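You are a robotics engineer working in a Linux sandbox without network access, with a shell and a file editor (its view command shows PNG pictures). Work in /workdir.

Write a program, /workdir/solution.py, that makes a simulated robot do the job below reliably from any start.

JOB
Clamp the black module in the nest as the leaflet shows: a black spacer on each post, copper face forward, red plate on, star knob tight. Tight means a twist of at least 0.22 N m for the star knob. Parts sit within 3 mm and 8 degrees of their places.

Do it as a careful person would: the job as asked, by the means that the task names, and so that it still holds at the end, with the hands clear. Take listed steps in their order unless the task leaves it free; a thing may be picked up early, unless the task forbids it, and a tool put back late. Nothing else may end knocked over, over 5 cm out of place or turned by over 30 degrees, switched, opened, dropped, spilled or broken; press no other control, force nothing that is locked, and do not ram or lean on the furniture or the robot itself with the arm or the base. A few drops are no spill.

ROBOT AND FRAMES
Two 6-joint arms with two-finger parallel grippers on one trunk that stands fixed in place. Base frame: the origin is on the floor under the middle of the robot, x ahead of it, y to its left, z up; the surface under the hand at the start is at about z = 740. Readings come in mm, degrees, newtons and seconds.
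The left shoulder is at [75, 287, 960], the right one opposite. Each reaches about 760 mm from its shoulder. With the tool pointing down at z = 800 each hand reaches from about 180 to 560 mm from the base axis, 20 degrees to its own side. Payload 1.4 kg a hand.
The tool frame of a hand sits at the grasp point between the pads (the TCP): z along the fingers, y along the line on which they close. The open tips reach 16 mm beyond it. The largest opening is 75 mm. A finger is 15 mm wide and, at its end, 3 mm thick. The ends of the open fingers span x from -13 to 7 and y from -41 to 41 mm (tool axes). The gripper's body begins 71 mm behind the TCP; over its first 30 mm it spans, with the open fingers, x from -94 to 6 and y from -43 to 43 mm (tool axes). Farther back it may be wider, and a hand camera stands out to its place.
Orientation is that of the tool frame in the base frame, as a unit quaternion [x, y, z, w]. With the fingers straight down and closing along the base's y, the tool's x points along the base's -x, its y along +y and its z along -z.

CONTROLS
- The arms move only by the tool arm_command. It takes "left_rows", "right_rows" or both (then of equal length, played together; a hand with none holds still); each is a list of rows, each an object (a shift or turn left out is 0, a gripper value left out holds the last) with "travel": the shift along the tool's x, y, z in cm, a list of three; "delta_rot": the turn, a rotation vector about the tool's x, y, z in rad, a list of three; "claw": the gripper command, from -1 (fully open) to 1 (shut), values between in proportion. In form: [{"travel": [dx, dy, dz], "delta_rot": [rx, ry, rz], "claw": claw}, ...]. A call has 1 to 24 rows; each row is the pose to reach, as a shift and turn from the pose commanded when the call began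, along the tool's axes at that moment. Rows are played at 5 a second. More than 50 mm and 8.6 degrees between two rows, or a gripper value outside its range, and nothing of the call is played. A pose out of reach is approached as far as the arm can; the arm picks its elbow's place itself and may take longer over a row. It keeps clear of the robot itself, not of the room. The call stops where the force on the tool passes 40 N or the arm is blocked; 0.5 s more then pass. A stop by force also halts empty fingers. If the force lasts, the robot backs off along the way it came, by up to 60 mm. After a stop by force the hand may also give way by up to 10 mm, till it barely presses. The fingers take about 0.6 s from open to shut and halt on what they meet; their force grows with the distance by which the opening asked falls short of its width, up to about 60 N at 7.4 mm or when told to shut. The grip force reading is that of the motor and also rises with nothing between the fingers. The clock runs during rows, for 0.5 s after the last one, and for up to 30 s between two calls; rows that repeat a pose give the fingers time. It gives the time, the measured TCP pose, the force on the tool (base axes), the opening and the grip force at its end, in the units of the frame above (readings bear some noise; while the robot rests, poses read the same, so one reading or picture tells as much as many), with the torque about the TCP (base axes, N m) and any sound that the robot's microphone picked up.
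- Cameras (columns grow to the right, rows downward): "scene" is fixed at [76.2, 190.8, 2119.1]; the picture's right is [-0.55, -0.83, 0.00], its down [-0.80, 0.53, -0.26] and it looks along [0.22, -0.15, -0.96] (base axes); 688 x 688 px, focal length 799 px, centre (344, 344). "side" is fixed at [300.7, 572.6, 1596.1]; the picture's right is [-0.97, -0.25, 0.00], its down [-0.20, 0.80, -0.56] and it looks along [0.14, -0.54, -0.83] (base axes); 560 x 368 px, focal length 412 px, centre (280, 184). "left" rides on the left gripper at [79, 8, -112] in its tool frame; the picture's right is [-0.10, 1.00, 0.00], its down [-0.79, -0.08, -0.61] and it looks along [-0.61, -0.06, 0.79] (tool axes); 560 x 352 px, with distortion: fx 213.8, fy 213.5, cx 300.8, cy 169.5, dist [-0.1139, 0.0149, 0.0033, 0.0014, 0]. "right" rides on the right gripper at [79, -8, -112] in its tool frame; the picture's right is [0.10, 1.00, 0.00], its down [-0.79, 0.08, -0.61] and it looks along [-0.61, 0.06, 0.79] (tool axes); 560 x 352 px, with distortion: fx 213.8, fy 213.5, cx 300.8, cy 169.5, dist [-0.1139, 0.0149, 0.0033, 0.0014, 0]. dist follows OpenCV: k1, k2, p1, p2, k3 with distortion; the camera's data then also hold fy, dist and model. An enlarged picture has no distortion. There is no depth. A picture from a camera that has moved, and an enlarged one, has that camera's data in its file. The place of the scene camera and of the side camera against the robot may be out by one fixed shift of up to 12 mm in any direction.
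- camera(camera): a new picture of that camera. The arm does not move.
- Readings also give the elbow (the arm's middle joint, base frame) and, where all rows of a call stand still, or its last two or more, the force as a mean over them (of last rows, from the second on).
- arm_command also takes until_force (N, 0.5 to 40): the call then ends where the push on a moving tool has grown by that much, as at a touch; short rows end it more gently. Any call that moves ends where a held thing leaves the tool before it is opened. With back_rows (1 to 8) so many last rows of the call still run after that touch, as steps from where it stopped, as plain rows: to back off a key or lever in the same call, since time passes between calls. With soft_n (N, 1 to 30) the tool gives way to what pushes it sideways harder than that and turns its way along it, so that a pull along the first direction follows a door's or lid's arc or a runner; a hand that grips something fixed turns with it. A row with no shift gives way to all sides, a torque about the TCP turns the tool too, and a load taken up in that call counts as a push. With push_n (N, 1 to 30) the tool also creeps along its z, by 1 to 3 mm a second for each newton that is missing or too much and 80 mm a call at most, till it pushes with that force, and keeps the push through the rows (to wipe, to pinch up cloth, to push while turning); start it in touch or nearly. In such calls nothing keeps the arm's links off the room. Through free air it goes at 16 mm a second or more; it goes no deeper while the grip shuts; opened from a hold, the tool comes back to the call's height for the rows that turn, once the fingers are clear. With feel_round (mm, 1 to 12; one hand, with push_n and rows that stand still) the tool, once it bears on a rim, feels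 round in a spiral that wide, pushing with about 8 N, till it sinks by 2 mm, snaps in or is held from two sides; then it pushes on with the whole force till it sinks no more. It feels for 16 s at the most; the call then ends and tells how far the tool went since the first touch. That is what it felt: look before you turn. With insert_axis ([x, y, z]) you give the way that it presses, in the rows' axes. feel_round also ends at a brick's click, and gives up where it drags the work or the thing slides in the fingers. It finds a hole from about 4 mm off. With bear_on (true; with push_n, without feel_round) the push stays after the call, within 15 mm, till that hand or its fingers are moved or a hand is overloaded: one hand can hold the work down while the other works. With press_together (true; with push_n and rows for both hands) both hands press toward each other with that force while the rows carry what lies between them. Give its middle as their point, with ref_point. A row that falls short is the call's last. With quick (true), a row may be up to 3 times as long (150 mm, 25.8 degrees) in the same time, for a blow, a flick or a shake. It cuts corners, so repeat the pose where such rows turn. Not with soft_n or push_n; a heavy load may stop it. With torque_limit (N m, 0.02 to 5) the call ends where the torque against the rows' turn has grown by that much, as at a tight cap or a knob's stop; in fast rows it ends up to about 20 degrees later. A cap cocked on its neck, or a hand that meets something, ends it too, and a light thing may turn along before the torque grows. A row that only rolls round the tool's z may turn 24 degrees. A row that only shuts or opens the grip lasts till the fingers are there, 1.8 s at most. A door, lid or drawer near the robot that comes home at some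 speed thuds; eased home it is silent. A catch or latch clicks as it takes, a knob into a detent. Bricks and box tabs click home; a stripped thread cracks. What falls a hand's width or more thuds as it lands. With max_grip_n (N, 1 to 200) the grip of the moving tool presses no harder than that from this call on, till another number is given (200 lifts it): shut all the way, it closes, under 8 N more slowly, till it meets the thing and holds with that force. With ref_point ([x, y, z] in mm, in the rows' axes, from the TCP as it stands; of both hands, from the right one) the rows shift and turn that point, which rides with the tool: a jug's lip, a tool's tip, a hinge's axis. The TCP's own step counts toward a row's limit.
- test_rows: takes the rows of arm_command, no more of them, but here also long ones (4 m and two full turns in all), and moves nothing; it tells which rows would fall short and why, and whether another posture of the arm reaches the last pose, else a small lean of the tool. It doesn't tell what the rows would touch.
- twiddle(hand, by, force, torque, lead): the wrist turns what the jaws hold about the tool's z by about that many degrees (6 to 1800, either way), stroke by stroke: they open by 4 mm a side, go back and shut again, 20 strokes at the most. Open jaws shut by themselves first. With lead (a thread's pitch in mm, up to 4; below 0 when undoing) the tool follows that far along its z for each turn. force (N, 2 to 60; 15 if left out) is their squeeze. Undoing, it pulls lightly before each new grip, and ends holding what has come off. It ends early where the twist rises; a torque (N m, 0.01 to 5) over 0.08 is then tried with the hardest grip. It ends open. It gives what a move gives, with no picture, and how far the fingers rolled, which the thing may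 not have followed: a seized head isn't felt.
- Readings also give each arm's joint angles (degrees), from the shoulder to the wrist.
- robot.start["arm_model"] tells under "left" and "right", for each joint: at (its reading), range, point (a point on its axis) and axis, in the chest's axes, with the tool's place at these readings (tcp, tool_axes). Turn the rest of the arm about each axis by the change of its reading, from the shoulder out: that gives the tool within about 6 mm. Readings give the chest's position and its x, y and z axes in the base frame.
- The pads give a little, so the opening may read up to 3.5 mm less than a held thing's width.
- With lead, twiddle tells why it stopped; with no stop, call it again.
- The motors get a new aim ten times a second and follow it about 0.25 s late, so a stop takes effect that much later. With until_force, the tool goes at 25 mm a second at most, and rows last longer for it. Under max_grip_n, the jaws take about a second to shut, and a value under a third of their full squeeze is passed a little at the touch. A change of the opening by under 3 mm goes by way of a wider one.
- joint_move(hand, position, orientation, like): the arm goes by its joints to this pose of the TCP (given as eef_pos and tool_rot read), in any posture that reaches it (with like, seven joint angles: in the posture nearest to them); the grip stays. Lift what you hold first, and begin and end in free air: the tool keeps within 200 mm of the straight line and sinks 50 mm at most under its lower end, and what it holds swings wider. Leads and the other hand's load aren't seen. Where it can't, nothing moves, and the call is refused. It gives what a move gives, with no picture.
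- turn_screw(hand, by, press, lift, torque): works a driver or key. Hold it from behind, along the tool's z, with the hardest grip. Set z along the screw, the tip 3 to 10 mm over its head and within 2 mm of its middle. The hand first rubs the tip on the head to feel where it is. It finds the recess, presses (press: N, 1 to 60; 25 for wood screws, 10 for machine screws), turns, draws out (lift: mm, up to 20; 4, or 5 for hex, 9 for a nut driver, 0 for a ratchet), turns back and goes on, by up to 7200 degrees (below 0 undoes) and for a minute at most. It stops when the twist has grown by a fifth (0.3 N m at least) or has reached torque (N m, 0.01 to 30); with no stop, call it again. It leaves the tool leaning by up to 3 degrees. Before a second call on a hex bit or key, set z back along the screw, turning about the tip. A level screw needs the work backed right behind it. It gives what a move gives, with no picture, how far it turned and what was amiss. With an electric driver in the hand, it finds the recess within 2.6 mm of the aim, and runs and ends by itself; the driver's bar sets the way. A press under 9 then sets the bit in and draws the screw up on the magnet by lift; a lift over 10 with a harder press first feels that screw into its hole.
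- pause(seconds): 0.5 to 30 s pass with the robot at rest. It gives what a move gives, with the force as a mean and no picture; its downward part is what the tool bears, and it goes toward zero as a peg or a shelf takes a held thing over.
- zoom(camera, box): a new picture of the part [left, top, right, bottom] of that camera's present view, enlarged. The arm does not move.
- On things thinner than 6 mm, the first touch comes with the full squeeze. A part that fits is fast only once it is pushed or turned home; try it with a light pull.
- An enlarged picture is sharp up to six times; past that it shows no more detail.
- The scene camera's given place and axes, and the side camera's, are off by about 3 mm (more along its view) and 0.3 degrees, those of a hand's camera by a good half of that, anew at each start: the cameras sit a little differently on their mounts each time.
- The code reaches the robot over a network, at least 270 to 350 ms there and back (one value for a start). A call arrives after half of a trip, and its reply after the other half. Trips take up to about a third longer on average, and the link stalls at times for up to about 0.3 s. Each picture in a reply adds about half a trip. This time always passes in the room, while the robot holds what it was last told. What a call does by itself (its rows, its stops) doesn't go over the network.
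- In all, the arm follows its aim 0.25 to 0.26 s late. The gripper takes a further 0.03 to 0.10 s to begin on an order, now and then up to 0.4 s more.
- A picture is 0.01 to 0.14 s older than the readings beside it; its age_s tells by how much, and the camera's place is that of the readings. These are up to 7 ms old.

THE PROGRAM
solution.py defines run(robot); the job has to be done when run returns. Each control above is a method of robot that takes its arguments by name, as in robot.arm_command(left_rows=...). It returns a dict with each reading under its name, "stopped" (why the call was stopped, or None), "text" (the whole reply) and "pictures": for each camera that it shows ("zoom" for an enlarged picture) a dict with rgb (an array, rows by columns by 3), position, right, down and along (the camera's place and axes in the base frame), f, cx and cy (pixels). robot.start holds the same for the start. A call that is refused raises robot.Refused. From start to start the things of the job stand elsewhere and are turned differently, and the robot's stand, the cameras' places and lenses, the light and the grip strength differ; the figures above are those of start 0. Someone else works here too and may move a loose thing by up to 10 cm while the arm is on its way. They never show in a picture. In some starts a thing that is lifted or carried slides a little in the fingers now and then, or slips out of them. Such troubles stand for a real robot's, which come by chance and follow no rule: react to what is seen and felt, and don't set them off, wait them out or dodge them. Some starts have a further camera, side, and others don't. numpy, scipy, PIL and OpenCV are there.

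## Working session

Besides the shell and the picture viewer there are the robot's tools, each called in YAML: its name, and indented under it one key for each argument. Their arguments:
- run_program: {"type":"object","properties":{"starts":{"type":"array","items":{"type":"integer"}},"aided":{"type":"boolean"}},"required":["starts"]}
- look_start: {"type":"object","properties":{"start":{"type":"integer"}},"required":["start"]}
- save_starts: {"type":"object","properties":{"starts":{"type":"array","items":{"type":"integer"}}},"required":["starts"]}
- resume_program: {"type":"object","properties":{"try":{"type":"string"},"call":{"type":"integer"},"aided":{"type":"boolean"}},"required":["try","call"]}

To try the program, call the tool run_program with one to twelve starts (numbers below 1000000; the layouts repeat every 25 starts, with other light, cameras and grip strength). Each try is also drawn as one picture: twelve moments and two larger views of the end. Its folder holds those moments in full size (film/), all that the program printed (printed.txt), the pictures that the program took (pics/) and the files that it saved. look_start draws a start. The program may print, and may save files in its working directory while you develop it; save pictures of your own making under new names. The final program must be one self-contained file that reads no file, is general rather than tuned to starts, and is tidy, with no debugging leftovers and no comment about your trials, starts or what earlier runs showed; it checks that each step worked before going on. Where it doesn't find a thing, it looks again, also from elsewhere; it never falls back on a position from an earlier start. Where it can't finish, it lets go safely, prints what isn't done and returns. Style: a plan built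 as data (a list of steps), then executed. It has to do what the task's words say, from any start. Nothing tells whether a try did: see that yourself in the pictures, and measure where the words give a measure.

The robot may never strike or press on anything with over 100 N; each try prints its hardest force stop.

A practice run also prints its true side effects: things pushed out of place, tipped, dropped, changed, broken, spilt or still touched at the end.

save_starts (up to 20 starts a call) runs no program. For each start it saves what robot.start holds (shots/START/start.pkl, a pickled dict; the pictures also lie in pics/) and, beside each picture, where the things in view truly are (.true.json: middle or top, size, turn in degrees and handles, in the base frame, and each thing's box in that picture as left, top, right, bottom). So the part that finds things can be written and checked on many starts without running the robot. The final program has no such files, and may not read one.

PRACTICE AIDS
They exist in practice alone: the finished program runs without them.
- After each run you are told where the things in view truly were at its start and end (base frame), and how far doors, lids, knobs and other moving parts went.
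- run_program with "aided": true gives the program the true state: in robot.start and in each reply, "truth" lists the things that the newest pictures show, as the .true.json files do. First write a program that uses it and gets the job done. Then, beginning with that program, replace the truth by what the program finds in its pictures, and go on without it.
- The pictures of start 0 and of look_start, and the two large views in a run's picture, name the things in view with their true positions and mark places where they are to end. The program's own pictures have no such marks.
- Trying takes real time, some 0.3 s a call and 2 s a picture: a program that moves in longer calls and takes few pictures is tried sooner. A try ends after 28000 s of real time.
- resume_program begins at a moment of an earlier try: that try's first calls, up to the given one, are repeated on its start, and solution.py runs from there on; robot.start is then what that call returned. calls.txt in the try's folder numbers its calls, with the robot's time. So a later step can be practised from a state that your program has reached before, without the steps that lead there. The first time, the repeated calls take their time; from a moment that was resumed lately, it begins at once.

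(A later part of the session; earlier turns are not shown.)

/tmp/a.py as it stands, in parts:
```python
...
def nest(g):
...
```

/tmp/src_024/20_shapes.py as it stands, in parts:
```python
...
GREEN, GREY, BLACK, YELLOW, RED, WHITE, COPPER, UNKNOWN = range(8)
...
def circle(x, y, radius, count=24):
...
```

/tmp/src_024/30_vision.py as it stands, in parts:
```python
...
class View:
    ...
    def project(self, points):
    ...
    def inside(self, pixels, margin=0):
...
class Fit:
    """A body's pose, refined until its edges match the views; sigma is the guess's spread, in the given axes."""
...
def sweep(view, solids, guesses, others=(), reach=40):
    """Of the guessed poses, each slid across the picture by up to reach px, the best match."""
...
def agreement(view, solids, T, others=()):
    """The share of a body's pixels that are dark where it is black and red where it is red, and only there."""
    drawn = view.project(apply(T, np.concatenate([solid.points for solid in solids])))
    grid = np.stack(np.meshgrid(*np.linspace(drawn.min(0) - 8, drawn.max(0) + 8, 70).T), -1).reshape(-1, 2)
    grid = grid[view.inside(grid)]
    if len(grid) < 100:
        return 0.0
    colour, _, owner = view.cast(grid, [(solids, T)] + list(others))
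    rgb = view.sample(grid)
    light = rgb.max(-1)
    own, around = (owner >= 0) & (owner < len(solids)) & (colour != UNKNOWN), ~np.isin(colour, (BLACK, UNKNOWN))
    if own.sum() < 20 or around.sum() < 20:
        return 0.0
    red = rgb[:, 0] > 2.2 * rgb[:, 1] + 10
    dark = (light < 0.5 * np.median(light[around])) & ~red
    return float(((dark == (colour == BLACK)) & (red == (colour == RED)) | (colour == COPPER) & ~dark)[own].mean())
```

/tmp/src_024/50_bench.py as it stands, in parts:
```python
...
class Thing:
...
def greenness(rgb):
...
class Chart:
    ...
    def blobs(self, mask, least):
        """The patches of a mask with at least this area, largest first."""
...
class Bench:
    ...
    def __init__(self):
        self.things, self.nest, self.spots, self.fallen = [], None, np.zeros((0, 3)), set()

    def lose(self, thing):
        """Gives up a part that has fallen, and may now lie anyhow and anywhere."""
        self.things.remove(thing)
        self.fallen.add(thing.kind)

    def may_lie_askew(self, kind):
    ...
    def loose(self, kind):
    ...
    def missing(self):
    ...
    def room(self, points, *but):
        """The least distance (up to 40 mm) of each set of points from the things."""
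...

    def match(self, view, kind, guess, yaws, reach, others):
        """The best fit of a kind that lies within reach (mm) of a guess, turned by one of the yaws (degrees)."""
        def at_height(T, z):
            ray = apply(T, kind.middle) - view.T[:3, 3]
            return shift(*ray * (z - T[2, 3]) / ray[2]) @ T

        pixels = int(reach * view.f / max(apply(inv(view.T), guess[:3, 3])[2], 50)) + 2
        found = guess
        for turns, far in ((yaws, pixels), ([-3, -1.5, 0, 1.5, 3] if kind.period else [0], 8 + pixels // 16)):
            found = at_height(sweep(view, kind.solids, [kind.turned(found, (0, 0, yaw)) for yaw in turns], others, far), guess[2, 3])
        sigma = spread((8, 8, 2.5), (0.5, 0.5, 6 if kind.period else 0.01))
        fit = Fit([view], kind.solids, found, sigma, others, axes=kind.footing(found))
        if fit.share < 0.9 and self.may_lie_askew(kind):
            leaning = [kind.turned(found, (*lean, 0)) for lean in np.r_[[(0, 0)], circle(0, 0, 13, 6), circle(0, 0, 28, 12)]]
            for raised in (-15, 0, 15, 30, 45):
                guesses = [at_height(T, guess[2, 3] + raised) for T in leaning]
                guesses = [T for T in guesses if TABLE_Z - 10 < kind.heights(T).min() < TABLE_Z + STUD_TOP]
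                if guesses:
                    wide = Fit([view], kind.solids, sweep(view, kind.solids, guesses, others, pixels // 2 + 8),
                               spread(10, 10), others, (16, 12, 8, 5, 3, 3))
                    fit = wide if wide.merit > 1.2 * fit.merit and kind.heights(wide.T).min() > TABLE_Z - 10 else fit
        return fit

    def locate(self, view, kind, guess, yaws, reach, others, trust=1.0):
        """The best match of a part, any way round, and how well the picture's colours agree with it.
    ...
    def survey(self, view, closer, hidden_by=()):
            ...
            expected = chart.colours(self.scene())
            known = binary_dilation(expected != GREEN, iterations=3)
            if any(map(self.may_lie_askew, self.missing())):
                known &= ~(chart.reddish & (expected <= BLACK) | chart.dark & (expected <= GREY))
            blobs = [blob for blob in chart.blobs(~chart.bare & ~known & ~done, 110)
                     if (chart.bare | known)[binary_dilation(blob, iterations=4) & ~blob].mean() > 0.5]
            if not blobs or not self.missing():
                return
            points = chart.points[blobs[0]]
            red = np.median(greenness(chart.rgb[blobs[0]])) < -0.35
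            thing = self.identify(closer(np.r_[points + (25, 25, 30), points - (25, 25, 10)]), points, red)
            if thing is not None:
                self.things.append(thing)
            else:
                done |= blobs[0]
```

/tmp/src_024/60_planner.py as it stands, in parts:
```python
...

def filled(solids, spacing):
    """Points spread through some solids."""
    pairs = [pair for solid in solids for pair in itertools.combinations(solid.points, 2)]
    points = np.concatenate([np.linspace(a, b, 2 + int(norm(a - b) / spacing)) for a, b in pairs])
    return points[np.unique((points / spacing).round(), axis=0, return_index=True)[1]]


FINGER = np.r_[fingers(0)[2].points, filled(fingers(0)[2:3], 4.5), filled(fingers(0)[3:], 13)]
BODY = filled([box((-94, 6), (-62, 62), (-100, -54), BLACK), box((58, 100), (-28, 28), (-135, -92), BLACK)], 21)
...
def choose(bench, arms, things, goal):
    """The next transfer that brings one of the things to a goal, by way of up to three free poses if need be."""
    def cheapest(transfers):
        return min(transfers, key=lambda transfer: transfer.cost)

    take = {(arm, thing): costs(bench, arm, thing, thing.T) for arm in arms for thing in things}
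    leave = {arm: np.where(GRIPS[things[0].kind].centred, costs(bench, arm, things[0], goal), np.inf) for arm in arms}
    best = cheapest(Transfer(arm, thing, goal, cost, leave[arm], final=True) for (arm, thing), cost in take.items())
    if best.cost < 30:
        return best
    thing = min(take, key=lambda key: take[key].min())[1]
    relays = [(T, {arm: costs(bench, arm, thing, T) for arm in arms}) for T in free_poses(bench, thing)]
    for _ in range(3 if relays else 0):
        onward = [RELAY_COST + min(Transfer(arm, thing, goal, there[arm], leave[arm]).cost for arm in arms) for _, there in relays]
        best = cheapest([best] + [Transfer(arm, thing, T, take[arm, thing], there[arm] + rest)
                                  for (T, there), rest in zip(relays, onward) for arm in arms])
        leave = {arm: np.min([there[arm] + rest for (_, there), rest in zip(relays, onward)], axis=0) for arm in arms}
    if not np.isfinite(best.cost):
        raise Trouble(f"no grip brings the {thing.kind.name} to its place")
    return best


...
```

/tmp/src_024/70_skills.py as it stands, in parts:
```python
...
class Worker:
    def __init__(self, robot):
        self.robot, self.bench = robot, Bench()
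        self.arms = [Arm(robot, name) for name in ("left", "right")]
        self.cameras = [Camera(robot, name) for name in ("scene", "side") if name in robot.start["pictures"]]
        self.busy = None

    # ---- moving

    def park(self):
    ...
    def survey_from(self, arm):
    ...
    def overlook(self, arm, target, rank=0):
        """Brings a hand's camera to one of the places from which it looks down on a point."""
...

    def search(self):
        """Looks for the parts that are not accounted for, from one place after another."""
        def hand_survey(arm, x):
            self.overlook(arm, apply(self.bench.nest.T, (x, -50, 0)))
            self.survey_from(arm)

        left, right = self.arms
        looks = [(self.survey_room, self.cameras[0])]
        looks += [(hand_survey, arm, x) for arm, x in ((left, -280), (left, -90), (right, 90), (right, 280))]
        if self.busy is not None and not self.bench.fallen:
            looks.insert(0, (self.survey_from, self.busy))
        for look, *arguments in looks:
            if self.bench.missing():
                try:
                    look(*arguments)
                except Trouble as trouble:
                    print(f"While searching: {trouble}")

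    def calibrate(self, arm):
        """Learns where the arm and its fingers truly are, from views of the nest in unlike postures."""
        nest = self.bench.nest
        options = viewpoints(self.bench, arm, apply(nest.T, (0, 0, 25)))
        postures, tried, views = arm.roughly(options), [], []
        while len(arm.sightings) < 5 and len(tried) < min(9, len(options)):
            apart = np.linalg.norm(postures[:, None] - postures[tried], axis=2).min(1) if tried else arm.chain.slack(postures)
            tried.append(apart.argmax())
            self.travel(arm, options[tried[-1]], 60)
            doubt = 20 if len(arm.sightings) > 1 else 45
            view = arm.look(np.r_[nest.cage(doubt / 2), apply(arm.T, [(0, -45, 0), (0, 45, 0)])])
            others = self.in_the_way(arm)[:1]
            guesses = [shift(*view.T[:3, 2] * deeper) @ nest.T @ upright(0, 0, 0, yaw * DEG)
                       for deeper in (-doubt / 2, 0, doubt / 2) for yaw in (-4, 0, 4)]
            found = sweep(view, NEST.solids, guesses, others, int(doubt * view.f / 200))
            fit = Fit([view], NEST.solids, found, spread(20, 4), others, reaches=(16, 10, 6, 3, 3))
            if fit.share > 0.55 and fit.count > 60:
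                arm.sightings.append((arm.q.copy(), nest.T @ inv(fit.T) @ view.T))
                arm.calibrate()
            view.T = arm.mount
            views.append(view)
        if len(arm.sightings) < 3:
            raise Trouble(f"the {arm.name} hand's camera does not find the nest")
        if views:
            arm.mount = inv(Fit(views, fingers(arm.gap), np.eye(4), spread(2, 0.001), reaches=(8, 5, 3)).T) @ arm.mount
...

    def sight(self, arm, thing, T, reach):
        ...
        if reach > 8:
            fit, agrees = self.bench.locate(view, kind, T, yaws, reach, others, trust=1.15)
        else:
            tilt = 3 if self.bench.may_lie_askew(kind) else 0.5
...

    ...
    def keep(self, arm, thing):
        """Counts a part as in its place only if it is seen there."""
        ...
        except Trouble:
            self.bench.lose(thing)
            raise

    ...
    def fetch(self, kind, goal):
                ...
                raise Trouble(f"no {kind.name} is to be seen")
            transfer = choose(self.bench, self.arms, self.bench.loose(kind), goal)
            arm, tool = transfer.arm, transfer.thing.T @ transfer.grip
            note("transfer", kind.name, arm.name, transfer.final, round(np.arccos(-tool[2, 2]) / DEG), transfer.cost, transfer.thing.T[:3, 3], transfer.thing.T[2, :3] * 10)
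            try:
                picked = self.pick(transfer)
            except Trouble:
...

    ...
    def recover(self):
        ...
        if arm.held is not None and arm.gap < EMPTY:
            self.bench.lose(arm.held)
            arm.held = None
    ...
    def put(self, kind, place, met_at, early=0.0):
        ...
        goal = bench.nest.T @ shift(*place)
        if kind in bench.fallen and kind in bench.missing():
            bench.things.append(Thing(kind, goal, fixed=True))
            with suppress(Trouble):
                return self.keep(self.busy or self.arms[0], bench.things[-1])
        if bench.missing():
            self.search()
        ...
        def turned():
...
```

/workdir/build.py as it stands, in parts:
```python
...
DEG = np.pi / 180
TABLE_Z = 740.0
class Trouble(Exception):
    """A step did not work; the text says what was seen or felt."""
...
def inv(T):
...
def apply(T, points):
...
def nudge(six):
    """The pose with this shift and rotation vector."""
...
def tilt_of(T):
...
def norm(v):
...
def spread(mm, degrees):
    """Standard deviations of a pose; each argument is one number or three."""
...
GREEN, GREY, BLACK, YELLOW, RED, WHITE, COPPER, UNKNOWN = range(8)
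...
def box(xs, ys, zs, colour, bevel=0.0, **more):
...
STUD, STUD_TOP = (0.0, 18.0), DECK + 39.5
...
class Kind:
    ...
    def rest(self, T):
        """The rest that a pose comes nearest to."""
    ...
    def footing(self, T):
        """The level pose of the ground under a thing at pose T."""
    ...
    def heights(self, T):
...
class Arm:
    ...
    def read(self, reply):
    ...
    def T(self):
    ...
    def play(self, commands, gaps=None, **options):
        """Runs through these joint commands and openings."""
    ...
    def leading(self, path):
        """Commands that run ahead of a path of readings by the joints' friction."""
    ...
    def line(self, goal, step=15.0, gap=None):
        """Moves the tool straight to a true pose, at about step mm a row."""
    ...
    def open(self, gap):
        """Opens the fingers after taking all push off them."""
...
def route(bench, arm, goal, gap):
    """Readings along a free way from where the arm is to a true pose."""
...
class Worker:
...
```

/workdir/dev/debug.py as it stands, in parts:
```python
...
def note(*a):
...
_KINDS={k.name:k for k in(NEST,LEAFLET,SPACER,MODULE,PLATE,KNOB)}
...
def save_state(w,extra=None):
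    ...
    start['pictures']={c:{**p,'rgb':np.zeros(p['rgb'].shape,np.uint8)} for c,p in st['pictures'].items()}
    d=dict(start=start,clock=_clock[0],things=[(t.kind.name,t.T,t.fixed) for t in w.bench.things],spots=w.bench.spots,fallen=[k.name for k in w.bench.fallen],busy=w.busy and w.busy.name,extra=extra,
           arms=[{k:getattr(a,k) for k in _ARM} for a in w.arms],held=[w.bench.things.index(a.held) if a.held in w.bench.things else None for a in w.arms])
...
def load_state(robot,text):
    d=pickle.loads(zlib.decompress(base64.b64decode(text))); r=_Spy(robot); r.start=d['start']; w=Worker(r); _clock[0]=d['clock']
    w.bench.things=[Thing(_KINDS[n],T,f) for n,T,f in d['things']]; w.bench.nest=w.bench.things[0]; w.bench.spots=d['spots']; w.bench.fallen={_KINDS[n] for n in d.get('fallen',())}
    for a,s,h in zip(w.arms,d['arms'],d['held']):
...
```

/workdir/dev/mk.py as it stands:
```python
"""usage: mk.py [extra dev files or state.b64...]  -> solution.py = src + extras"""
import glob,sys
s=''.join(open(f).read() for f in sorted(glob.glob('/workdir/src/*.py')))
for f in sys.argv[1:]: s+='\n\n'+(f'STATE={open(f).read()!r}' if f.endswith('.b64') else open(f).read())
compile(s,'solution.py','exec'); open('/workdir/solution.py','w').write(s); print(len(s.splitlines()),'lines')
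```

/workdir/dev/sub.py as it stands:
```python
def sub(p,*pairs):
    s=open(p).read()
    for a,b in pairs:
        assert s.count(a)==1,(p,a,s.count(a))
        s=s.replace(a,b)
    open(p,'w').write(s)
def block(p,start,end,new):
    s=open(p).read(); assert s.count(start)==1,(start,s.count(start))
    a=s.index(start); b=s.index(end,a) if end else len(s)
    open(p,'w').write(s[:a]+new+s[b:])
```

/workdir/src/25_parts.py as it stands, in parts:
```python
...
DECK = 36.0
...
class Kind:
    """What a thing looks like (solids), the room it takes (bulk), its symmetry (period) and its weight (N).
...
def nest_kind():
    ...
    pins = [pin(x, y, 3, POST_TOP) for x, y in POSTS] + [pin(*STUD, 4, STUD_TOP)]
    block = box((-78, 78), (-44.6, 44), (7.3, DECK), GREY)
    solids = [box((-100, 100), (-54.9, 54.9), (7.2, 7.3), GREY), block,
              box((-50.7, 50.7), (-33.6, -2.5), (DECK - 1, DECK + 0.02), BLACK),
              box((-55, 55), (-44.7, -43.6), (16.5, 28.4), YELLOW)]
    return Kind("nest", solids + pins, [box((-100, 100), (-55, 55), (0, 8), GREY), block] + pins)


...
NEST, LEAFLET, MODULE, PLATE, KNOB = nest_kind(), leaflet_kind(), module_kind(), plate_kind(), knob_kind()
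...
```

```bash
cd /workdir && python3 - <<'E'
exec(open('dev/sub.py').read())
block('src/30_vision.py','    red = rgb[:, 0] > 2.2',None,'''    light, red = light / np.median(light[around] + 1), rgb[:, 0] > 2.2 * rgb[:, 1] + 10
    right = np.select([colour == BLACK, colour == RED, colour == COPPER],
                      [(light < 0.5) & ~red, red, (light > 0.5) | red], (light > 0.25) & ~red)
    return float(right[own].mean())
''')
sub('src/50_bench.py',
('np.zeros((0, 3)), set()','np.zeros((0, 3)), {}'),
('''    def lose(self, thing):
        """Gives up a part that has fallen, and may now lie anyhow and anywhere."""
        self.things.remove(thing)
        self.fallen.add(thing.kind)
''','''    def lose(self, thing, T):
        """Gives up a part that has fallen from pose T, and may now lie anyhow."""
        self.things.remove(thing)
        self.fallen[thing.kind] = apply(T, thing.kind.middle)
'''),
('''    def match(self, view''','''    def bears(self, kind, T):
        """Whether a part could lie still at this pose: flat on the table, or else on another thing."""
        lowest = kind.heights(T).min() - TABLE_Z
        if tilt_of(T @ inv(kind.rest(T))) < 5 * DEG and abs(lowest) < 12:
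            return True
        points = apply(T, filled(kind.bulk, 8))
        now, lower = self.room(np.array([points, points - (0, 0, 12)]), *self.loose(kind))
        return lowest > -10 and now > -8 and lower < min(now, 4)

    def match(self, view'''),
('''        sigma = spread((8, 8, 2.5)''','''        sigma = spread((8, 8, 2.5)'''),
('''            leaning = [kind.turned(found, (*lean, 0)) for lean in np.r_[[(0, 0)], circle(0, 0, 13, 6), circle(0, 0, 28, 12)]]
            for raised in (-15, 0, 15, 30, 45):
                guesses = [at_height(T, guess[2, 3] + raised) for T in leaning]
                guesses = [T for T in guesses if TABLE_Z - 10 < kind.heights(T).min() < TABLE_Z + STUD_TOP]
                if guesses:
                    wide = Fit([view], kind.solids, sweep(view, kind.solids, guesses, others, pixels // 2 + 8),
                               spread(10, 10), others, (16, 12, 8, 5, 3, 3))
                    fit = wide if wide.merit > 1.2 * fit.merit and kind.heights(wide.T).min() > TABLE_Z - 10 else fit
        return fit
''','''            level = kind.footing(found) @ kind.rest(found)
            leaning = [kind.turned(level, (*lean, 0)) for lean in np.r_[[(0, 0)], circle(0, 0, 13, 6), circle(0, 0, 28, 12)]]
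            for lowest in TABLE_Z + np.arange(0, STUD_TOP, 18):
                guesses = [at_height(T, T[2, 3] + lowest - kind.heights(T).min()) for T in leaning]
                if any(self.bears(kind, T) for T in guesses):
                    wide = Fit([view], kind.solids, sweep(view, kind.solids, guesses, others, pixels // 2 + 8),
                               spread(10, 10), others, (16, 12, 8, 5, 3, 3))
                    fit = wide if wide.merit > 1.2 * fit.merit and self.bears(kind, wide.T) else fit
        return fit
'''),
('''            points = chart.points[blobs[0]]
            red = np.median(greenness(chart.rgb[blobs[0]])) < -0.35
''','''            falls = [self.fallen[kind] for kind in self.missing() if kind in self.fallen]
            blob = min(blobs, key=lambda blob: norm(chart.points[blob].mean(0) - falls[0]) if falls else 0)
            points, red = chart.points[blob], np.median(greenness(chart.rgb[blob])) < -0.35
'''),
('done |= blobs[0]','done |= blob'),
)
s=open('src/60_planner.py').read()
a=s.index('def filled('); b=s.index('FINGER = ')
f=s[a:b]; open('src/60_planner.py','w').write(s[:a].rstrip('\n')+'\n'+s[b:])
open('src/20_shapes.py','a').write('\n\n'+f.rstrip('\n')+'\n')
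block('src/70_skills.py','    def search(self):','    def calibrate(self, arm)','''    def search(self):
        """Looks for the parts that are not accounted for, from one place after another."""
        def hand_survey(target):
            arm = self.nearest_arm(target)
            self.overlook(arm, target, self.searches % 3)
            self.survey_from(arm)

        bench = self.bench
        looks = [(hand_survey, np.r_[bench.fallen[kind][:2], TABLE_Z]) for kind in bench.missing() if kind in bench.fallen]
        if not looks and self.busy is not None:
            looks.append((self.survey_from, self.busy))
        looks.append((self.survey_room, self.cameras[0]))
        looks += [(hand_survey, apply(bench.nest.T, (x, -50, 0))) for x in (-280, -90, 90, 280)]
        for look, where in looks:
            if bench.missing():
                try:
                    look(where)
                except Trouble as trouble:
                    print(f"While searching: {trouble}")
        self.searches += bool(bench.fallen)
        for kind in bench.missing():
            bench.fallen.setdefault(kind, bench.nest.T[:3, 3])

''')
sub('src/70_skills.py',
('''        self.busy = None

    # ---- moving
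''','''        self.busy, self.searches = None, 0

    # ---- moving

    def nearest_arm(self, point):
        """The arm to send to a point; the working one is spared a change for a small gain."""
        return min(self.arms, key=lambda arm: norm(point - arm.chain.base) - 50 * (arm is self.busy))
'''),
('''            fit, agrees = self.bench.locate(view, kind, T, yaws, reach, others, trust=1.15)
''','''            whole = view.inside(view.project(apply(T, kind.corners))).all()
            fit, agrees = self.bench.locate(view, kind, T, yaws, reach, others, trust=1.15 if whole else 2)
'''),
('self.bench.lose(thing)','self.bench.lose(thing, thing.T)'),
('self.bench.lose(arm.held)','self.bench.lose(arm.held, arm.T @ arm.grip)'),
('''        if kind in bench.fallen and kind in bench.missing():
            bench.things.append(Thing(kind, goal, fixed=True))
            with suppress(Trouble):
                return self.keep(self.busy or self.arms[0], bench.things[-1])
''','''        if kind in bench.missing() and kind in bench.fallen and norm((bench.fallen[kind] - goal[:3, 3])[:2]) < 40:
            bench.things.append(Thing(kind, goal, fixed=True))
            with suppress(Trouble):
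                return self.keep(self.nearest_arm(goal[:3, 3]), bench.things[-1])
'''),
('''            transfer = choose(self.bench, self.arms, self.bench.loose(kind), goal)
''','''            transfer = choose(self.bench, self.arms, self.bench.loose(kind), goal)
            if not np.isfinite(transfer.cost):
                self.bench.things.remove(transfer.thing)
                raise Trouble(f"no grip brings the {kind.name} to its place")
'''),
)
sub('src/60_planner.py',('''    if not np.isfinite(best.cost):
        raise Trouble(f"no grip brings the {thing.kind.name} to its place")
''',''))
sub('dev/debug.py',("fallen=[k.name for k in w.bench.fallen]","fallen={k.name:v for k,v in w.bench.fallen.items()}"),
("w.bench.fallen={_KINDS[n] for n in d.get('fallen',())}","w.bench.fallen={_KINDS[n]:(d['fallen'][n] if isinstance(d['fallen'],dict) else np.array([400.,0,800])) for n in d.get('fallen',())}"))
E
sed -n 1,20p src/60_planner.py; tail -12 src/20_shapes.py; python3 dev/mk.py dev/debug.py
```

```text
# ---------------------------------------------------------------- choosing grips and ways

CARRY_Z = TABLE_Z + STUD_TOP + 10
LEANS = [(tilt, 0) for tilt in (0, 10, 20, 27, 33, 38)]
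QUARTER_TURN_LEANS = [(35, -20), (-30, 20)]
OPENING = 11.0
STROKE = 60 * DEG
RELAY_COST = 6.0
FINGER = np.r_[fingers(0)[2].points, filled(fingers(0)[2:3], 4.5), filled(fingers(0)[3:], 13)]
BODY = filled([box((-94, 6), (-62, 62), (-100, -54), BLACK), box((58, 100), (-28, 28), (-135, -92), BLACK)], 21)


def hand_points(gap):
    finger = FINGER + (0, gap / 2, 0)
    return np.r_[finger, finger * (1, -1, 1), BODY]


def placed(Ts, points):

def box(xs, ys, zs, colour, bevel=0.0, **more):
    corners = np.array(list(itertools.product(xs, ys, zs)), float)
    inward = bevel * np.sign(corners.mean(0) - corners)
    return Solid(np.unique(np.concatenate([corners + inward * (1 - axis) for axis in np.eye(3)]), axis=0), colour, **more)


def filled(solids, spacing):
    """Points spread through some solids."""
    pairs = [pair for solid in solids for pair in itertools.combinations(solid.points, 2)]
    points = np.concatenate([np.linspace(a, b, 2 + int(norm(a - b) / spacing)) for a, b in pairs])
    return points[np.unique((points / spacing).round(), axis=0, return_index=True)[1]]
1645 lines
```

```bash
cd /workdir && grep -l -E "left the tool|slipped" runs/*/log.txt | while read f; do echo == $f; grep -B4 -E "STOPPED.*left the tool|TROUBLE.*slipped" $f | grep -v " fit " | cut -c1-170; done
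```

```text
== runs/017_start56/log.txt
[180] sight [(0.99, 173, 1.0)]
[184] sight [(0.97, 180, 1.0)]
[185] shut [ 0.3  0.  -1.5 -0.1 -0.1  0.2] 19.5
[186] TROUBLE put the module in its pocket, copper face forward the module has slipped out
[187] STOPPED stopped in row 1 (right hand): the held thing left the tool; the commanded pose is now the measured one
== runs/017_start82/log.txt
[176] sight [(0.98, 174, 1.0)]
[179] sight [(0.99, 180, 1.0)]
[180] shut [-0.4  0.2 -1.3  0.  -0.  -0.2] 19.3
[181] STOPPED stopped in row 6 (right hand): the held thing left the tool; the commanded pose is now the measured one
== runs/021_start53/log.txt
[107] sight [(0.94, 159, 0.87)]
[111] sight [(0.92, 160, 0.7)]
[113] shut [-1.3 -1.1  0.7 -0.2 -0.3  0.1] 19.3
[115] STOPPED stopped in row 10 (right hand): the held thing left the tool; the commanded pose is now the measured one
--
[131] sight [(0.98, 129, 0.94)]
[135] sight [(0.96, 130, 0.95)]
[136] shut [ 0.  -0.2 -0.5 -0.4  0.1  0.2] 41.2
[137] STOPPED stopped in row 6 (right hand): the held thing left the tool; the commanded pose is now the measured one
== runs/025_start61/log.txt
[47] sight [(0.99, 146, 1.0)]
[51] sight [(0.99, 181, 1.0)]
[52] shut [-1.1  0.9 -1.7 -0.2  0.1  0.1] 19.5
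[53] STOPPED stopped in row 6 (left hand): the held thing left the tool; the commanded pose is now the measured one
```

```bash
cd /workdir && python3 - <<'E'
exec(open('dev/sub.py').read())
sub('src/25_parts.py',('''    return Kind("nest", solids + pins, [box((-100, 100), (-55, 55), (0, 8), GREY), block] + pins)
''','''    walls = [box(xs, ys, (0, DECK), GREY) for xs, ys in (((-78, -49), (-44, 44)), ((49, 78), (-44, 44)),
                                                        ((-78, 78), (-44.6, -32)), ((-78, 78), (-4, 44)))]
    return Kind("nest", solids + pins, [box((-100, 100), (-55, 55), (0, 8), GREY)] + walls + pins)
'''),('''    block = box((-78, 78), (-44.6, 44), (7.3, DECK), GREY)
    solids = [box((-100, 100), (-54.9, 54.9), (7.2, 7.3), GREY), block,
''','''    solids = [box((-100, 100), (-54.9, 54.9), (7.2, 7.3), GREY), box((-78, 78), (-44.6, 44), (7.3, DECK), GREY),
'''))
E
cat > dev/p8.py <<'E'
# practice probe: let go of the module and of the plate once each, somewhere on the way
_travel=Worker.travel; _dropped=[]
def _t(self,a,goal,gap=None):
    if a.held is not None and a.held.kind in DROP and a.held.kind not in _dropped:
        _dropped.append(a.held.kind)
        rng=np.random.default_rng(int(abs(self.robot.start['left_eef_pos'][0]*10))+len(_dropped)+int(1000*self.robot.start['pictures']['scene']['f']))
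        way=route(self.bench,a,goal,a.gap); frac=rng.uniform(0,1.05); k=min(int(frac*len(way)),len(way))
        if k: a.play(a.leading(way[:k]))
        M=a.T@a.grip; lean=rng.uniform(-12,12) if a.held.kind is MODULE else rng.uniform(-5,5)
        a.line(M@nudge([0,0,0,lean*DEG,0,0])@inv(a.grip)); h=a.held; a.held=None
        a.play([a.command]*4,a.gap+25); a.play([a.command]*4,0); a.held=h; note('DROPPED',frac,lean,(inv(self.bench.nest.T)@M)[:3,3])
        raise Trouble('let go on purpose')
    return _travel(self,a,goal,gap)
Worker.travel=_t
DROP=(MODULE,PLATE)
E
python3 dev/mk.py dev/debug.py dev/p8.py
```

```text
1663 lines
```

run_program:
  starts: [75,76,78,80,81,83,84,85]

```text
start 75: the program ran to its end; ended at 1103 s after 471 calls; force stops 0; side effects: none; picture: runs/026_start75/film.png
truly, at the start (base frame, mm): sample module middle [440.0, -178.0, 761.0], turned -173.0 degrees; clamp plate middle [491.0, -267.0, 750.0], turned 170.0 degrees; nest spacer middle [478.0, 379.0, 748.0], turned 25.0 degrees; nest spacer middle [421.0, 319.0, 748.0], turned 32.0 degrees; nest spacer middle [454.0, 30.0, 748.0], turned 23.0 degrees; nest spacer middle [446.0, 175.0, 748.0], turned -136.0 degrees; star knob middle [445.0, -104.0, 757.0], turned -23.0 degrees; long sleeve middle [498.0, -675.0, 773.0], turned -90.0 degrees; long sleeve middle [563.0, -675.0, 773.0], turned -90.0 degrees
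truly, at the end (base frame, mm): sample module middle [535.0, 27.0, 771.0], turned -90.0 degrees; clamp plate middle [553.0, 28.0, 802.0], turned -90.0 degrees; nest spacer middle [524.0, 92.0, 784.0], turned -8.0 degrees; nest spacer middle [582.0, 92.0, 784.0], turned 10.0 degrees; nest spacer middle [582.0, -38.0, 784.0], turned 16.0 degrees; nest spacer middle [524.0, -38.0, 784.0], turned -157.0 degrees; star knob middle [451.0, -112.0, 756.0], turned 11.0 degrees; long sleeve middle [498.0, -675.0, 773.0], turned -90.0 degrees
Trouble (put the module in its pocket, copper face forward): let go on purpose
Trouble (put the module in its pocket, copper face forward): the right arm stopped in row 6 (right hand): the held thing left the tool; the commanded pose is now the measured one
Trouble (put the red plate on): let go on purpose
Trouble (put the red plate on): the left arm stopped in row 6 (left hand): the held thing left the tool; the commanded pose is now the measured one
Trouble (set the star knob on the stud): the knob is not where it was seen
Trouble (set the star knob on the stud): no knob is to be seen
Trouble (set the star knob on the stud): no knob is to be seen
Trouble (set the star knob on the stud): no knob is to be seen
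Trouble (set the star knob on the stud): no knob is to be seen
Trouble (set the star knob on the stud): no knob is to be seen
Not done: set the star knob on the stud; tighten the star knob; check the plate and take the hands clear

start 76: the program ran to its end; ended at 1128 s after 445 calls; force stops 0; side effects: none; picture: runs/026_start76/film.png
truly, at the start (base frame, mm): sample module middle [322.0, 36.0, 761.0], turned 67.0 degrees; clamp plate middle [422.0, -221.0, 750.0], turned -124.0 degrees; nest spacer middle [359.0, 176.0, 748.0], turned 74.0 degrees; nest spacer middle [476.0, 199.0, 748.0], turned -172.0 degrees; nest spacer middle [382.0, 21.0, 748.0], turned 86.0 degrees; nest spacer middle [318.0, 170.0, 748.0], turned 6.0 degrees; star knob middle [292.0, -120.0, 757.0], turned -14.0 degrees; nest leaflet middle [632.0, 71.0, 873.0], turned -86.0 degrees
truly, at the end (base frame, mm): sample module middle [435.0, 27.0, 771.0], turned -90.0 degrees; clamp plate middle [454.0, 27.0, 802.0], turned -90.0 degrees; nest spacer middle [482.0, 92.0, 784.0], turned 59.0 degrees; nest spacer middle [424.0, 92.0, 784.0], turned 154.0 degrees; nest spacer middle [424.0, -38.0, 784.0], turned 41.0 degrees; nest spacer middle [482.0, -38.0, 784.0], turned -57.0 degrees; star knob middle [471.0, 27.0, 815.0], turned -24.0 degrees; long sleeve middle [398.0, -675.0, 773.0], turned -90.0 degrees; electronic load middle [383.0, 770.0, 799.0], turned -90.0 degrees; long sleeve middle [463.0, -675.0, 773.0], turned -90.0 degrees
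Trouble (put a spacer on post 2): the spacer is not where it was seen
Trouble (put the module in its pocket, copper face forward): let go on purpose
Trouble (put the red plate on): let go on purpose
The module is clamped and the knob is tight.

start 78: the program ran to its end; ended at 1272 s after 335 calls; force stops 0; side effects: none; picture: runs/026_start78/film.png
truly, at the start (base frame, mm): sample module middle [339.0, -299.0, 761.0], turned -109.0 degrees; clamp plate middle [485.0, -368.0, 750.0], turned 69.0 degrees; nest spacer middle [317.0, -129.0, 748.0], turned -82.0 degrees; nest spacer middle [417.0, 126.0, 748.0], turned 121.0 degrees; nest spacer middle [489.0, 247.0, 748.0], turned 35.0 degrees; nest spacer middle [338.0, 124.0, 748.0], turned 149.0 degrees; star knob middle [343.0, -210.0, 757.0], turned -21.0 degrees; electronic load middle [383.0, 670.0, 799.0], turned -90.0 degrees; nest leaflet middle [636.0, -32.0, 873.0], turned -90.0 degrees
truly, at the end (base frame, mm): sample module middle [443.0, -72.0, 785.0], turned -90.0 degrees; clamp plate middle [485.0, -368.0, 750.0], turned 69.0 degrees; nest spacer middle [482.0, -8.0, 784.0], turned -77.0 degrees; nest spacer middle [424.0, -8.0, 784.0], turned 100.0 degrees; nest spacer middle [424.0, -138.0, 784.0], turned -2.0 degrees; nest spacer middle [482.0, -138.0, 784.0], turned 104.0 degrees; star knob middle [343.0, -210.0, 757.0], turned -21.0 degrees; electronic load middle [383.0, 670.0, 799.0], turned -90.0 degrees; long sleeve middle [398.0, -775.0, 773.0], turned -90.0 degrees
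Trouble (put the module in its pocket, copper face forward): let go on purpose
Trouble (put the module in its pocket, copper face forward): no module is to be seen
Trouble (put the module in its pocket, copper face forward): the module is not where it was seen
Trouble (put the module in its pocket, copper face forward): no grip brings the module to its place
Trouble (put the module in its pocket, copper face forward): the module is not where it was seen
Trouble (put the module in its pocket, copper face forward): the fingers do not get round the module
Not done: put the module in its pocket, copper face forward; put the red plate on; set the star knob on the stud; tighten the star knob; check the plate and take the hands clear

start 80: the program ran to its end; ended at 964 s after 425 calls; force stops 0; side effects: none; picture: runs/026_start80/film.png
truly, at the start (base frame, mm): sample module middle [583.0, 237.0, 761.0], turned 154.0 degrees; clamp plate middle [520.0, -330.0, 750.0], turned -69.0 degrees; nest spacer middle [441.0, 177.0, 748.0], turned 136.0 degrees; nest spacer middle [384.0, 123.0, 748.0], turned 5.0 degrees; nest spacer middle [484.0, 82.0, 748.0], turned 44.0 degrees; nest spacer middle [402.0, -110.0, 748.0], turned -117.0 degrees; star knob middle [408.0, 1.0, 757.0], turned 89.0 degrees
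truly, at the end (base frame, mm): sample module middle [535.0, -73.0, 771.0], turned -90.0 degrees; clamp plate middle [553.0, -72.0, 802.0], turned -90.0 degrees; nest spacer middle [524.0, -138.0, 784.0], turned 98.0 degrees; nest spacer middle [582.0, -8.0, 784.0], turned -20.0 degrees; nest spacer middle [524.0, -8.0, 784.0], turned 33.0 degrees; nest spacer middle [582.0, -138.0, 784.0], turned -118.0 degrees; star knob middle [571.0, -73.0, 815.0], turned 25.0 degrees; electronic load middle [483.0, 670.0, 799.0], turned -90.0 degrees
Trouble (put a spacer on post 2): the spacer is not where it was seen
Trouble (put the module in its pocket, copper face forward): let go on purpose
Trouble (put the red plate on): let go on purpose
The module is clamped and the knob is tight.

start 81: the program ran to its end; ended at 957 s after 414 calls; force stops 0; side effects: none; picture: runs/026_start81/film.png
truly, at the start (base frame, mm): sample module middle [464.0, 33.0, 761.0], turned -111.0 degrees; clamp plate middle [495.0, -400.0, 750.0], turned 38.0 degrees; nest spacer middle [413.0, -167.0, 748.0], turned 157.0 degrees; nest spacer middle [553.0, 124.0, 748.0], turned -170.0 degrees; nest spacer middle [396.0, -56.0, 748.0], turned 28.0 degrees; nest spacer middle [529.0, 14.0, 748.0], turned 118.0 degrees; star knob middle [473.0, -196.0, 757.0], turned -110.0 degrees; electronic load middle [483.0, 620.0, 799.0], turned -90.0 degrees
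truly, at the end (base frame, mm): sample module middle [535.0, -123.0, 771.0], turned -90.0 degrees; clamp plate middle [553.0, -122.0, 802.0], turned -90.0 degrees; nest spacer middle [582.0, -58.0, 784.0], turned 163.0 degrees; nest spacer middle [524.0, -58.0, 784.0], turned 174.0 degrees; nest spacer middle [582.0, -188.0, 784.0], turned 11.0 degrees; nest spacer middle [524.0, -188.0, 784.0], turned 104.0 degrees; star knob middle [571.0, -123.0, 815.0], turned -169.0 degrees; electronic load middle [483.0, 620.0, 799.0], turned -90.0 degrees
Trouble (put a spacer on post 3): the spacer is not where it was seen
Trouble (put the module in its pocket, copper face forward): let go on purpose
Trouble (put the red plate on): let go on purpose
The module is clamped and the knob is tight.

start 83: the program ran to its end; ended at 914 s after 388 calls; force stops 0; side effects: none; picture: runs/026_start83/film.png
truly, at the start (base frame, mm): sample module middle [373.0, -154.0, 761.0], turned 59.0 degrees; clamp plate middle [475.0, -336.0, 750.0], turned -88.0 degrees; nest spacer middle [497.0, -222.0, 748.0], turned 106.0 degrees; nest spacer middle [504.0, 201.0, 748.0], turned 97.0 degrees; nest spacer middle [408.0, 142.0, 748.0], turned 102.0 degrees; nest spacer middle [532.0, 253.0, 748.0], turned 143.0 degrees; star knob middle [391.0, -319.0, 757.0], turned 83.0 degrees; electronic load middle [433.0, 670.0, 799.0], turned -90.0 degrees; nest leaflet middle [692.0, -73.0, 873.0], turned -90.0 degrees
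truly, at the end (base frame, mm): sample module middle [485.0, -73.0, 771.0], turned -90.0 degrees; clamp plate middle [503.0, -72.0, 802.0], turned -90.0 degrees; nest spacer middle [532.0, -138.0, 784.0], turned 115.0 degrees; nest spacer middle [474.0, -138.0, 784.0], turned 63.0 degrees; nest spacer middle [532.0, -8.0, 784.0], turned 80.0 degrees; nest spacer middle [474.0, -8.0, 784.0], turned 114.0 degrees; star knob middle [521.0, -73.0, 815.0], turned 33.0 degrees; electronic load middle [433.0, 670.0, 799.0], turned -90.0 degrees
Trouble (put the module in its pocket, copper face forward): let go on purpose
Trouble (put the red plate on): let go on purpose
The module is clamped and the knob is tight.

start 84: the program ran to its end; ended at 1050 s after 446 calls; force stops 0; side effects: none; picture: runs/026_start84/film.png
truly, at the start (base frame, mm): sample module middle [364.0, 200.0, 761.0], turned -94.0 degrees; clamp plate middle [564.0, -292.0, 750.0], turned 36.0 degrees; nest spacer middle [359.0, 321.0, 748.0], turned -31.0 degrees; nest spacer middle [410.0, 174.0, 748.0], turned -47.0 degrees; nest spacer middle [370.0, 104.0, 748.0], turned -90.0 degrees; nest spacer middle [605.0, 387.0, 748.0], turned -52.0 degrees; star knob middle [421.0, -106.0, 757.0], turned 157.0 degrees; long sleeve middle [448.0, -675.0, 773.0], turned -90.0 degrees; long sleeve middle [513.0, -675.0, 773.0], turned -90.0 degrees; nest leaflet middle [677.0, 32.0, 873.0], turned -95.0 degrees
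truly, at the end (base frame, mm): sample module middle [486.0, 28.0, 771.0], turned -90.0 degrees; clamp plate middle [503.0, 28.0, 802.0], turned -90.0 degrees; nest spacer middle [532.0, -38.0, 784.0], turned -58.0 degrees; nest spacer middle [474.0, 93.0, 784.0], turned -67.0 degrees; nest spacer middle [532.0, 93.0, 784.0], turned -81.0 degrees; nest spacer middle [474.0, -38.0, 784.0], turned -120.0 degrees; star knob middle [521.0, 27.0, 815.0], turned 75.0 degrees; long sleeve middle [448.0, -675.0, 773.0], turned -90.0 degrees; electronic load middle [433.0, 770.0, 799.0], turned -90.0 degrees; long sleeve middle [513.0, -675.0, 773.0], turned -90.0 degrees
Trouble (put a spacer on post 2): the spacer is not where it was seen
Trouble (put the module in its pocket, copper face forward): let go on purpose
Trouble (put the red plate on): let go on purpose
The module is clamped and the knob is tight.

start 85: the program ran to its end; ended at 1195 s after 489 calls; force stops 0; side effects: none; picture: runs/026_start85/film.png
truly, at the start (base frame, mm): sample module middle [348.0, 168.0, 761.0], turned 85.0 degrees; clamp plate middle [474.0, -275.0, 750.0], turned 148.0 degrees; nest spacer middle [301.0, 63.0, 748.0], turned 14.0 degrees; nest spacer middle [540.0, 318.0, 748.0], turned -157.0 degrees; nest spacer middle [314.0, 344.0, 748.0], turned 97.0 degrees; nest spacer middle [427.0, 210.0, 748.0], turned -97.0 degrees; star knob middle [385.0, 44.0, 757.0], turned 10.0 degrees; nest leaflet middle [635.0, 37.0, 873.0], turned -93.0 degrees
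truly, at the end (base frame, mm): sample module middle [435.0, 27.0, 771.0], turned -90.0 degrees; clamp plate middle [452.0, 26.0, 802.0], turned -90.0 degrees; nest spacer middle [482.0, 92.0, 784.0], turned 34.0 degrees; nest spacer middle [424.0, -38.0, 784.0], turned 140.0 degrees; nest spacer middle [424.0, 92.0, 784.0], turned 73.0 degrees; nest spacer middle [482.0, -38.0, 784.0], turned -119.0 degrees; star knob middle [471.0, 27.0, 815.0], turned -7.0 degrees; electronic load middle [383.0, 770.0, 799.0], turned -90.0 degrees
Trouble (put a spacer on post 1): the spacer is not where it was seen
Trouble (put the module in its pocket, copper face forward): no grip brings the module to its place
Trouble (put the module in its pocket, copper face forward): no grip brings the module to its place
Trouble (put the module in its pocket, copper face forward): let go on purpose
Trouble (put the module in its pocket, copper face forward): the module is not where it was seen
Trouble (put the red plate on): let go on purpose
The module is clamped and the knob is tight.
```

```bash
cd /workdir; for s in 75 78 85; do echo == $s; grep -E "transfer (module|plate|knob)|TROUBLE|DROPPED|SHORT|confirm \[" runs/026_start$s/log.txt | sed 's/put the module in its pocket, copper face forward//' | cut -c1-150 | tail -n +5 | head -34; done; grep -c SHORT runs/026*/log.txt; ls runs/026_start75/film | tail -4
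```

```text
== 75
[148] transfer module right False 0 41.01 [ 447.4 -178.5  740. ] [ 0.  0. 10.]
[153] transfer module right False 10 42.91 [ 446.8 -178.5  740. ] [ 0.  0. 10.]
[166] DROPPED 0.08 1.6 [ 205.  -114.5   82.6]
[166] TROUBLE  let go on purpose
[170] transfer module right False 10 42.95 [ 450.3 -186.8  740. ] [ 0.  0. 10.]
[181] TROUBLE  the right arm stopped in row 6 (right hand): the held thing left the tool; the commanded pose is now the measured one
[186] transfer module left False 37 98.11 [ 463.9 -183.9  750.6] [-0.2 -9.9  1.3]
[205] transfer module left False 60 57.59 [436.1  66.5 785. ] [10.  0.  0.]
[208] transfer module right False 60 95.15 [409.8 105.2 785. ] [-10.   0.   0.]
[213] transfer module left False 60 57.97 [444.   77.4 785. ] [10.  0.  0.]
[234] transfer module left True 33 28.85 [420. 176. 740.] [ 0.  0. 10.]
[261] confirm [-0.3  0.1  0.3] 0.96 48 0.96
[261] transfer plate right False 10 30.87 [ 498.5 -267.   740. ] [ 0.  0. 10.]
[277] DROPPED 0.77 -4.56 [  32.1 -120.9   80.7]
[277] TROUBLE put the red plate on let go on purpose
[281] transfer plate left True 27 14.57 [436.5  -6.2 740. ] [ 0.  0. 10.]
[294] TROUBLE put the red plate on the left arm stopped in row 6 (left hand): the held thing left the tool; the commanded pose is now the measured one
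[299] transfer plate left True 27 14.57 [429.7  -2.7 740. ] [ 0.  0. 10.]
[324] confirm [-0.3  0.1 -0.2] 0.98 110 0.98
[324] transfer knob left True 33 14.88 [ 452.6 -105.2  740. ] [ 0.  0. 10.]
[326] TROUBLE set the star knob on the stud the knob is not where it was seen
[347] TROUBLE set the star knob on the stud no knob is to be seen
[349] confirm [-0. -0. -0.] 0.04 2 0.15
[351] confirm [-0. -0. -0.] 0.03 1 0.01
[353] confirm [ 0.1 -0.   0.2] 0.12 6 0.04
[379] TROUBLE set the star knob on the stud no knob is to be seen
[381] confirm [-0.1 -0.  -0.2] 0.16 9 0.04
[383] confirm [0.  0.1 0.2] 0.06 2 0.01
[385] confirm [ 0.2 -0.1  0.4] 0.11 5 0.05
[411] TROUBLE set the star knob on the stud no knob is to be seen
[413] confirm [0. 0. 0.] 0.0 0 0.0
[416] confirm [0.  0.  0.1] 0.05 2 0.01
[418] confirm [-0.3  0.3 -0.6] 0.15 7 0.04
[439] TROUBLE set the star knob on the stud no knob is to be seen
== 78
[141] transfer module right True 10 18.01 [ 343.6 -306.1  740. ] [ 0.  0. 10.]
[158] DROPPED 1.01 2.55 [  2.7 -20.2  83.5]
[158] TROUBLE  let go on purpose
[160] confirm [ 0.1 -0.   0. ] 0.06 6 0.78
[163] confirm [-0.  0. -0.] 0.01 1 0.7
[166] confirm [0.3 0.  0. ] 0.07 6 0.74
[195] TROUBLE  no module is to be seen
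[197] confirm [ 0.2 -0.2 -0.2] 0.12 2 0.78
[200] confirm [-0. -0.  0.] 0.05 5 0.7
[203] confirm [ 0.3 -0.  -0. ] 0.09 8 0.75
[229] transfer module right False 38 83.89 [ 554.8 -213.8  834.2] [-9.1  1.4 -3.9]
[232] TROUBLE  the module is not where it was seen
[234] confirm [0. 0. 0.] 0.0 0 0.0
[236] confirm [-0. -0.  0.] 0.04 4 0.67
[239] confirm [ 0.2 -0.  -0. ] 0.07 6 0.75
[242] TROUBLE  no grip brings the module to its place
[244] confirm [-0.3  0.3 -0.1] 0.12 11 0.75
[247] confirm [ 0.   0.1 -0.1] 0.04 4 0.69
[250] confirm [0.2 0.  0. ] 0.07 6 0.75
[270] transfer module right True 12 17.48 [415.3 -94.  775.4] [1.1 1.9 9.8]
[275] transfer module right True 12 17.54 [ 420.9 -108.   775.3] [1.1 1.9 9.8]
[282] TROUBLE  the module is not where it was seen
[285] confirm [-0.2  0.1  0. ] 0.29 2 0.72
[288] confirm [-0.   0.1 -0.1] 0.02 2 0.68
[291] confirm [0.2 0.1 0.1] 0.11 10 0.75
[302] transfer module right True 20 18.36 [408.5 -59.6 802.5] [2.2 3.4 9.2]
[305] transfer module left True 15 21.49 [422.9 -58.5 759. ] [-3.7  2.4  9. ]
[310] transfer module right True 12 20.96 [421.  -85.6 760.2] [4.1 1.9 8.9]
[315] transfer module right True 5 35.54 [435.7 -85.8 778.2] [ 0.3 -0.8 10. ]
[318] transfer module right True 10 20.31 [417.8 -83.6 760.9] [ 0.  0. 10.]
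[321] transfer module right True 15 22.6 [417.8 -84.6 751.8] [-2.6  0.   9.7]
[331] TROUBLE  the fingers do not get round the module
== 85
[197] confirm [ 0.1 -0.2 -0. ] 1.0 15 0.95
[197] TROUBLE  no grip brings the module to its place
[221] TROUBLE  no grip brings the module to its place
[224] transfer module left True 0 21.35 [341.7 171.  740. ] [ 0.  0. 10.]
[239] DROPPED 0.17 -8.29 [-135.4 -106.    81. ]
[239] TROUBLE  let go on purpose
[243] transfer module left False 22 97.82 [380.9 182.6 763.9] [ 0.1  9.4 -3.3]
[245] TROUBLE  the module is not where it was seen
[249] transfer module left False 30 76.51 [382.2 185.9 750. ] [ 0. 10.  0.]
[264] transfer module right False 60 45.36 [364.1 -26.5 785. ] [10.  0.  0.]
[284] transfer module left True 10 16.79 [ 300. -112.  740.] [ 0.  0. 10.]
[315] confirm [-0.7  0.2  0.5] 0.99 72 0.97
[315] transfer plate right True 10 12.81 [ 463.5 -273.5  740. ] [ 0.  0. 10.]
[320] transfer plate right True 10 12.6 [ 469.9 -274.   740. ] [ 0.  0. 10.]
[334] DROPPED 0.05 -2.64 [303.4   9.6  88.5]
[334] TROUBLE put the red plate on let go on purpose
[339] transfer plate right True 10 12.59 [ 455.9 -275.7  740. ] [ 0.  0. 10.]
[366] confirm [-0.1 -0.1  0. ] 1.0 92 0.98
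[366] transfer knob right True 27 15.28 [381.   45.5 740. ] [ 0.  0. 10.]
[390] confirm [ 0.4  0.3 -0.4] 1.0 35 0.93
[486] confirm [ 0.   0.7 -0.7] 0.84 32 0.93
[487] confirm [-0.2 -0.  -0.3] 0.98 121 0.97
runs/026_start75/log.txt:0
runs/026_start76/log.txt:0
runs/026_start78/log.txt:0
runs/026_start80/log.txt:0
runs/026_start81/log.txt:0
runs/026_start83/log.txt:0
runs/026_start84/log.txt:0
runs/026_start85/log.txt:0
08_659s.png
09_867s.png
10_966s.png
11_1103s.png
```

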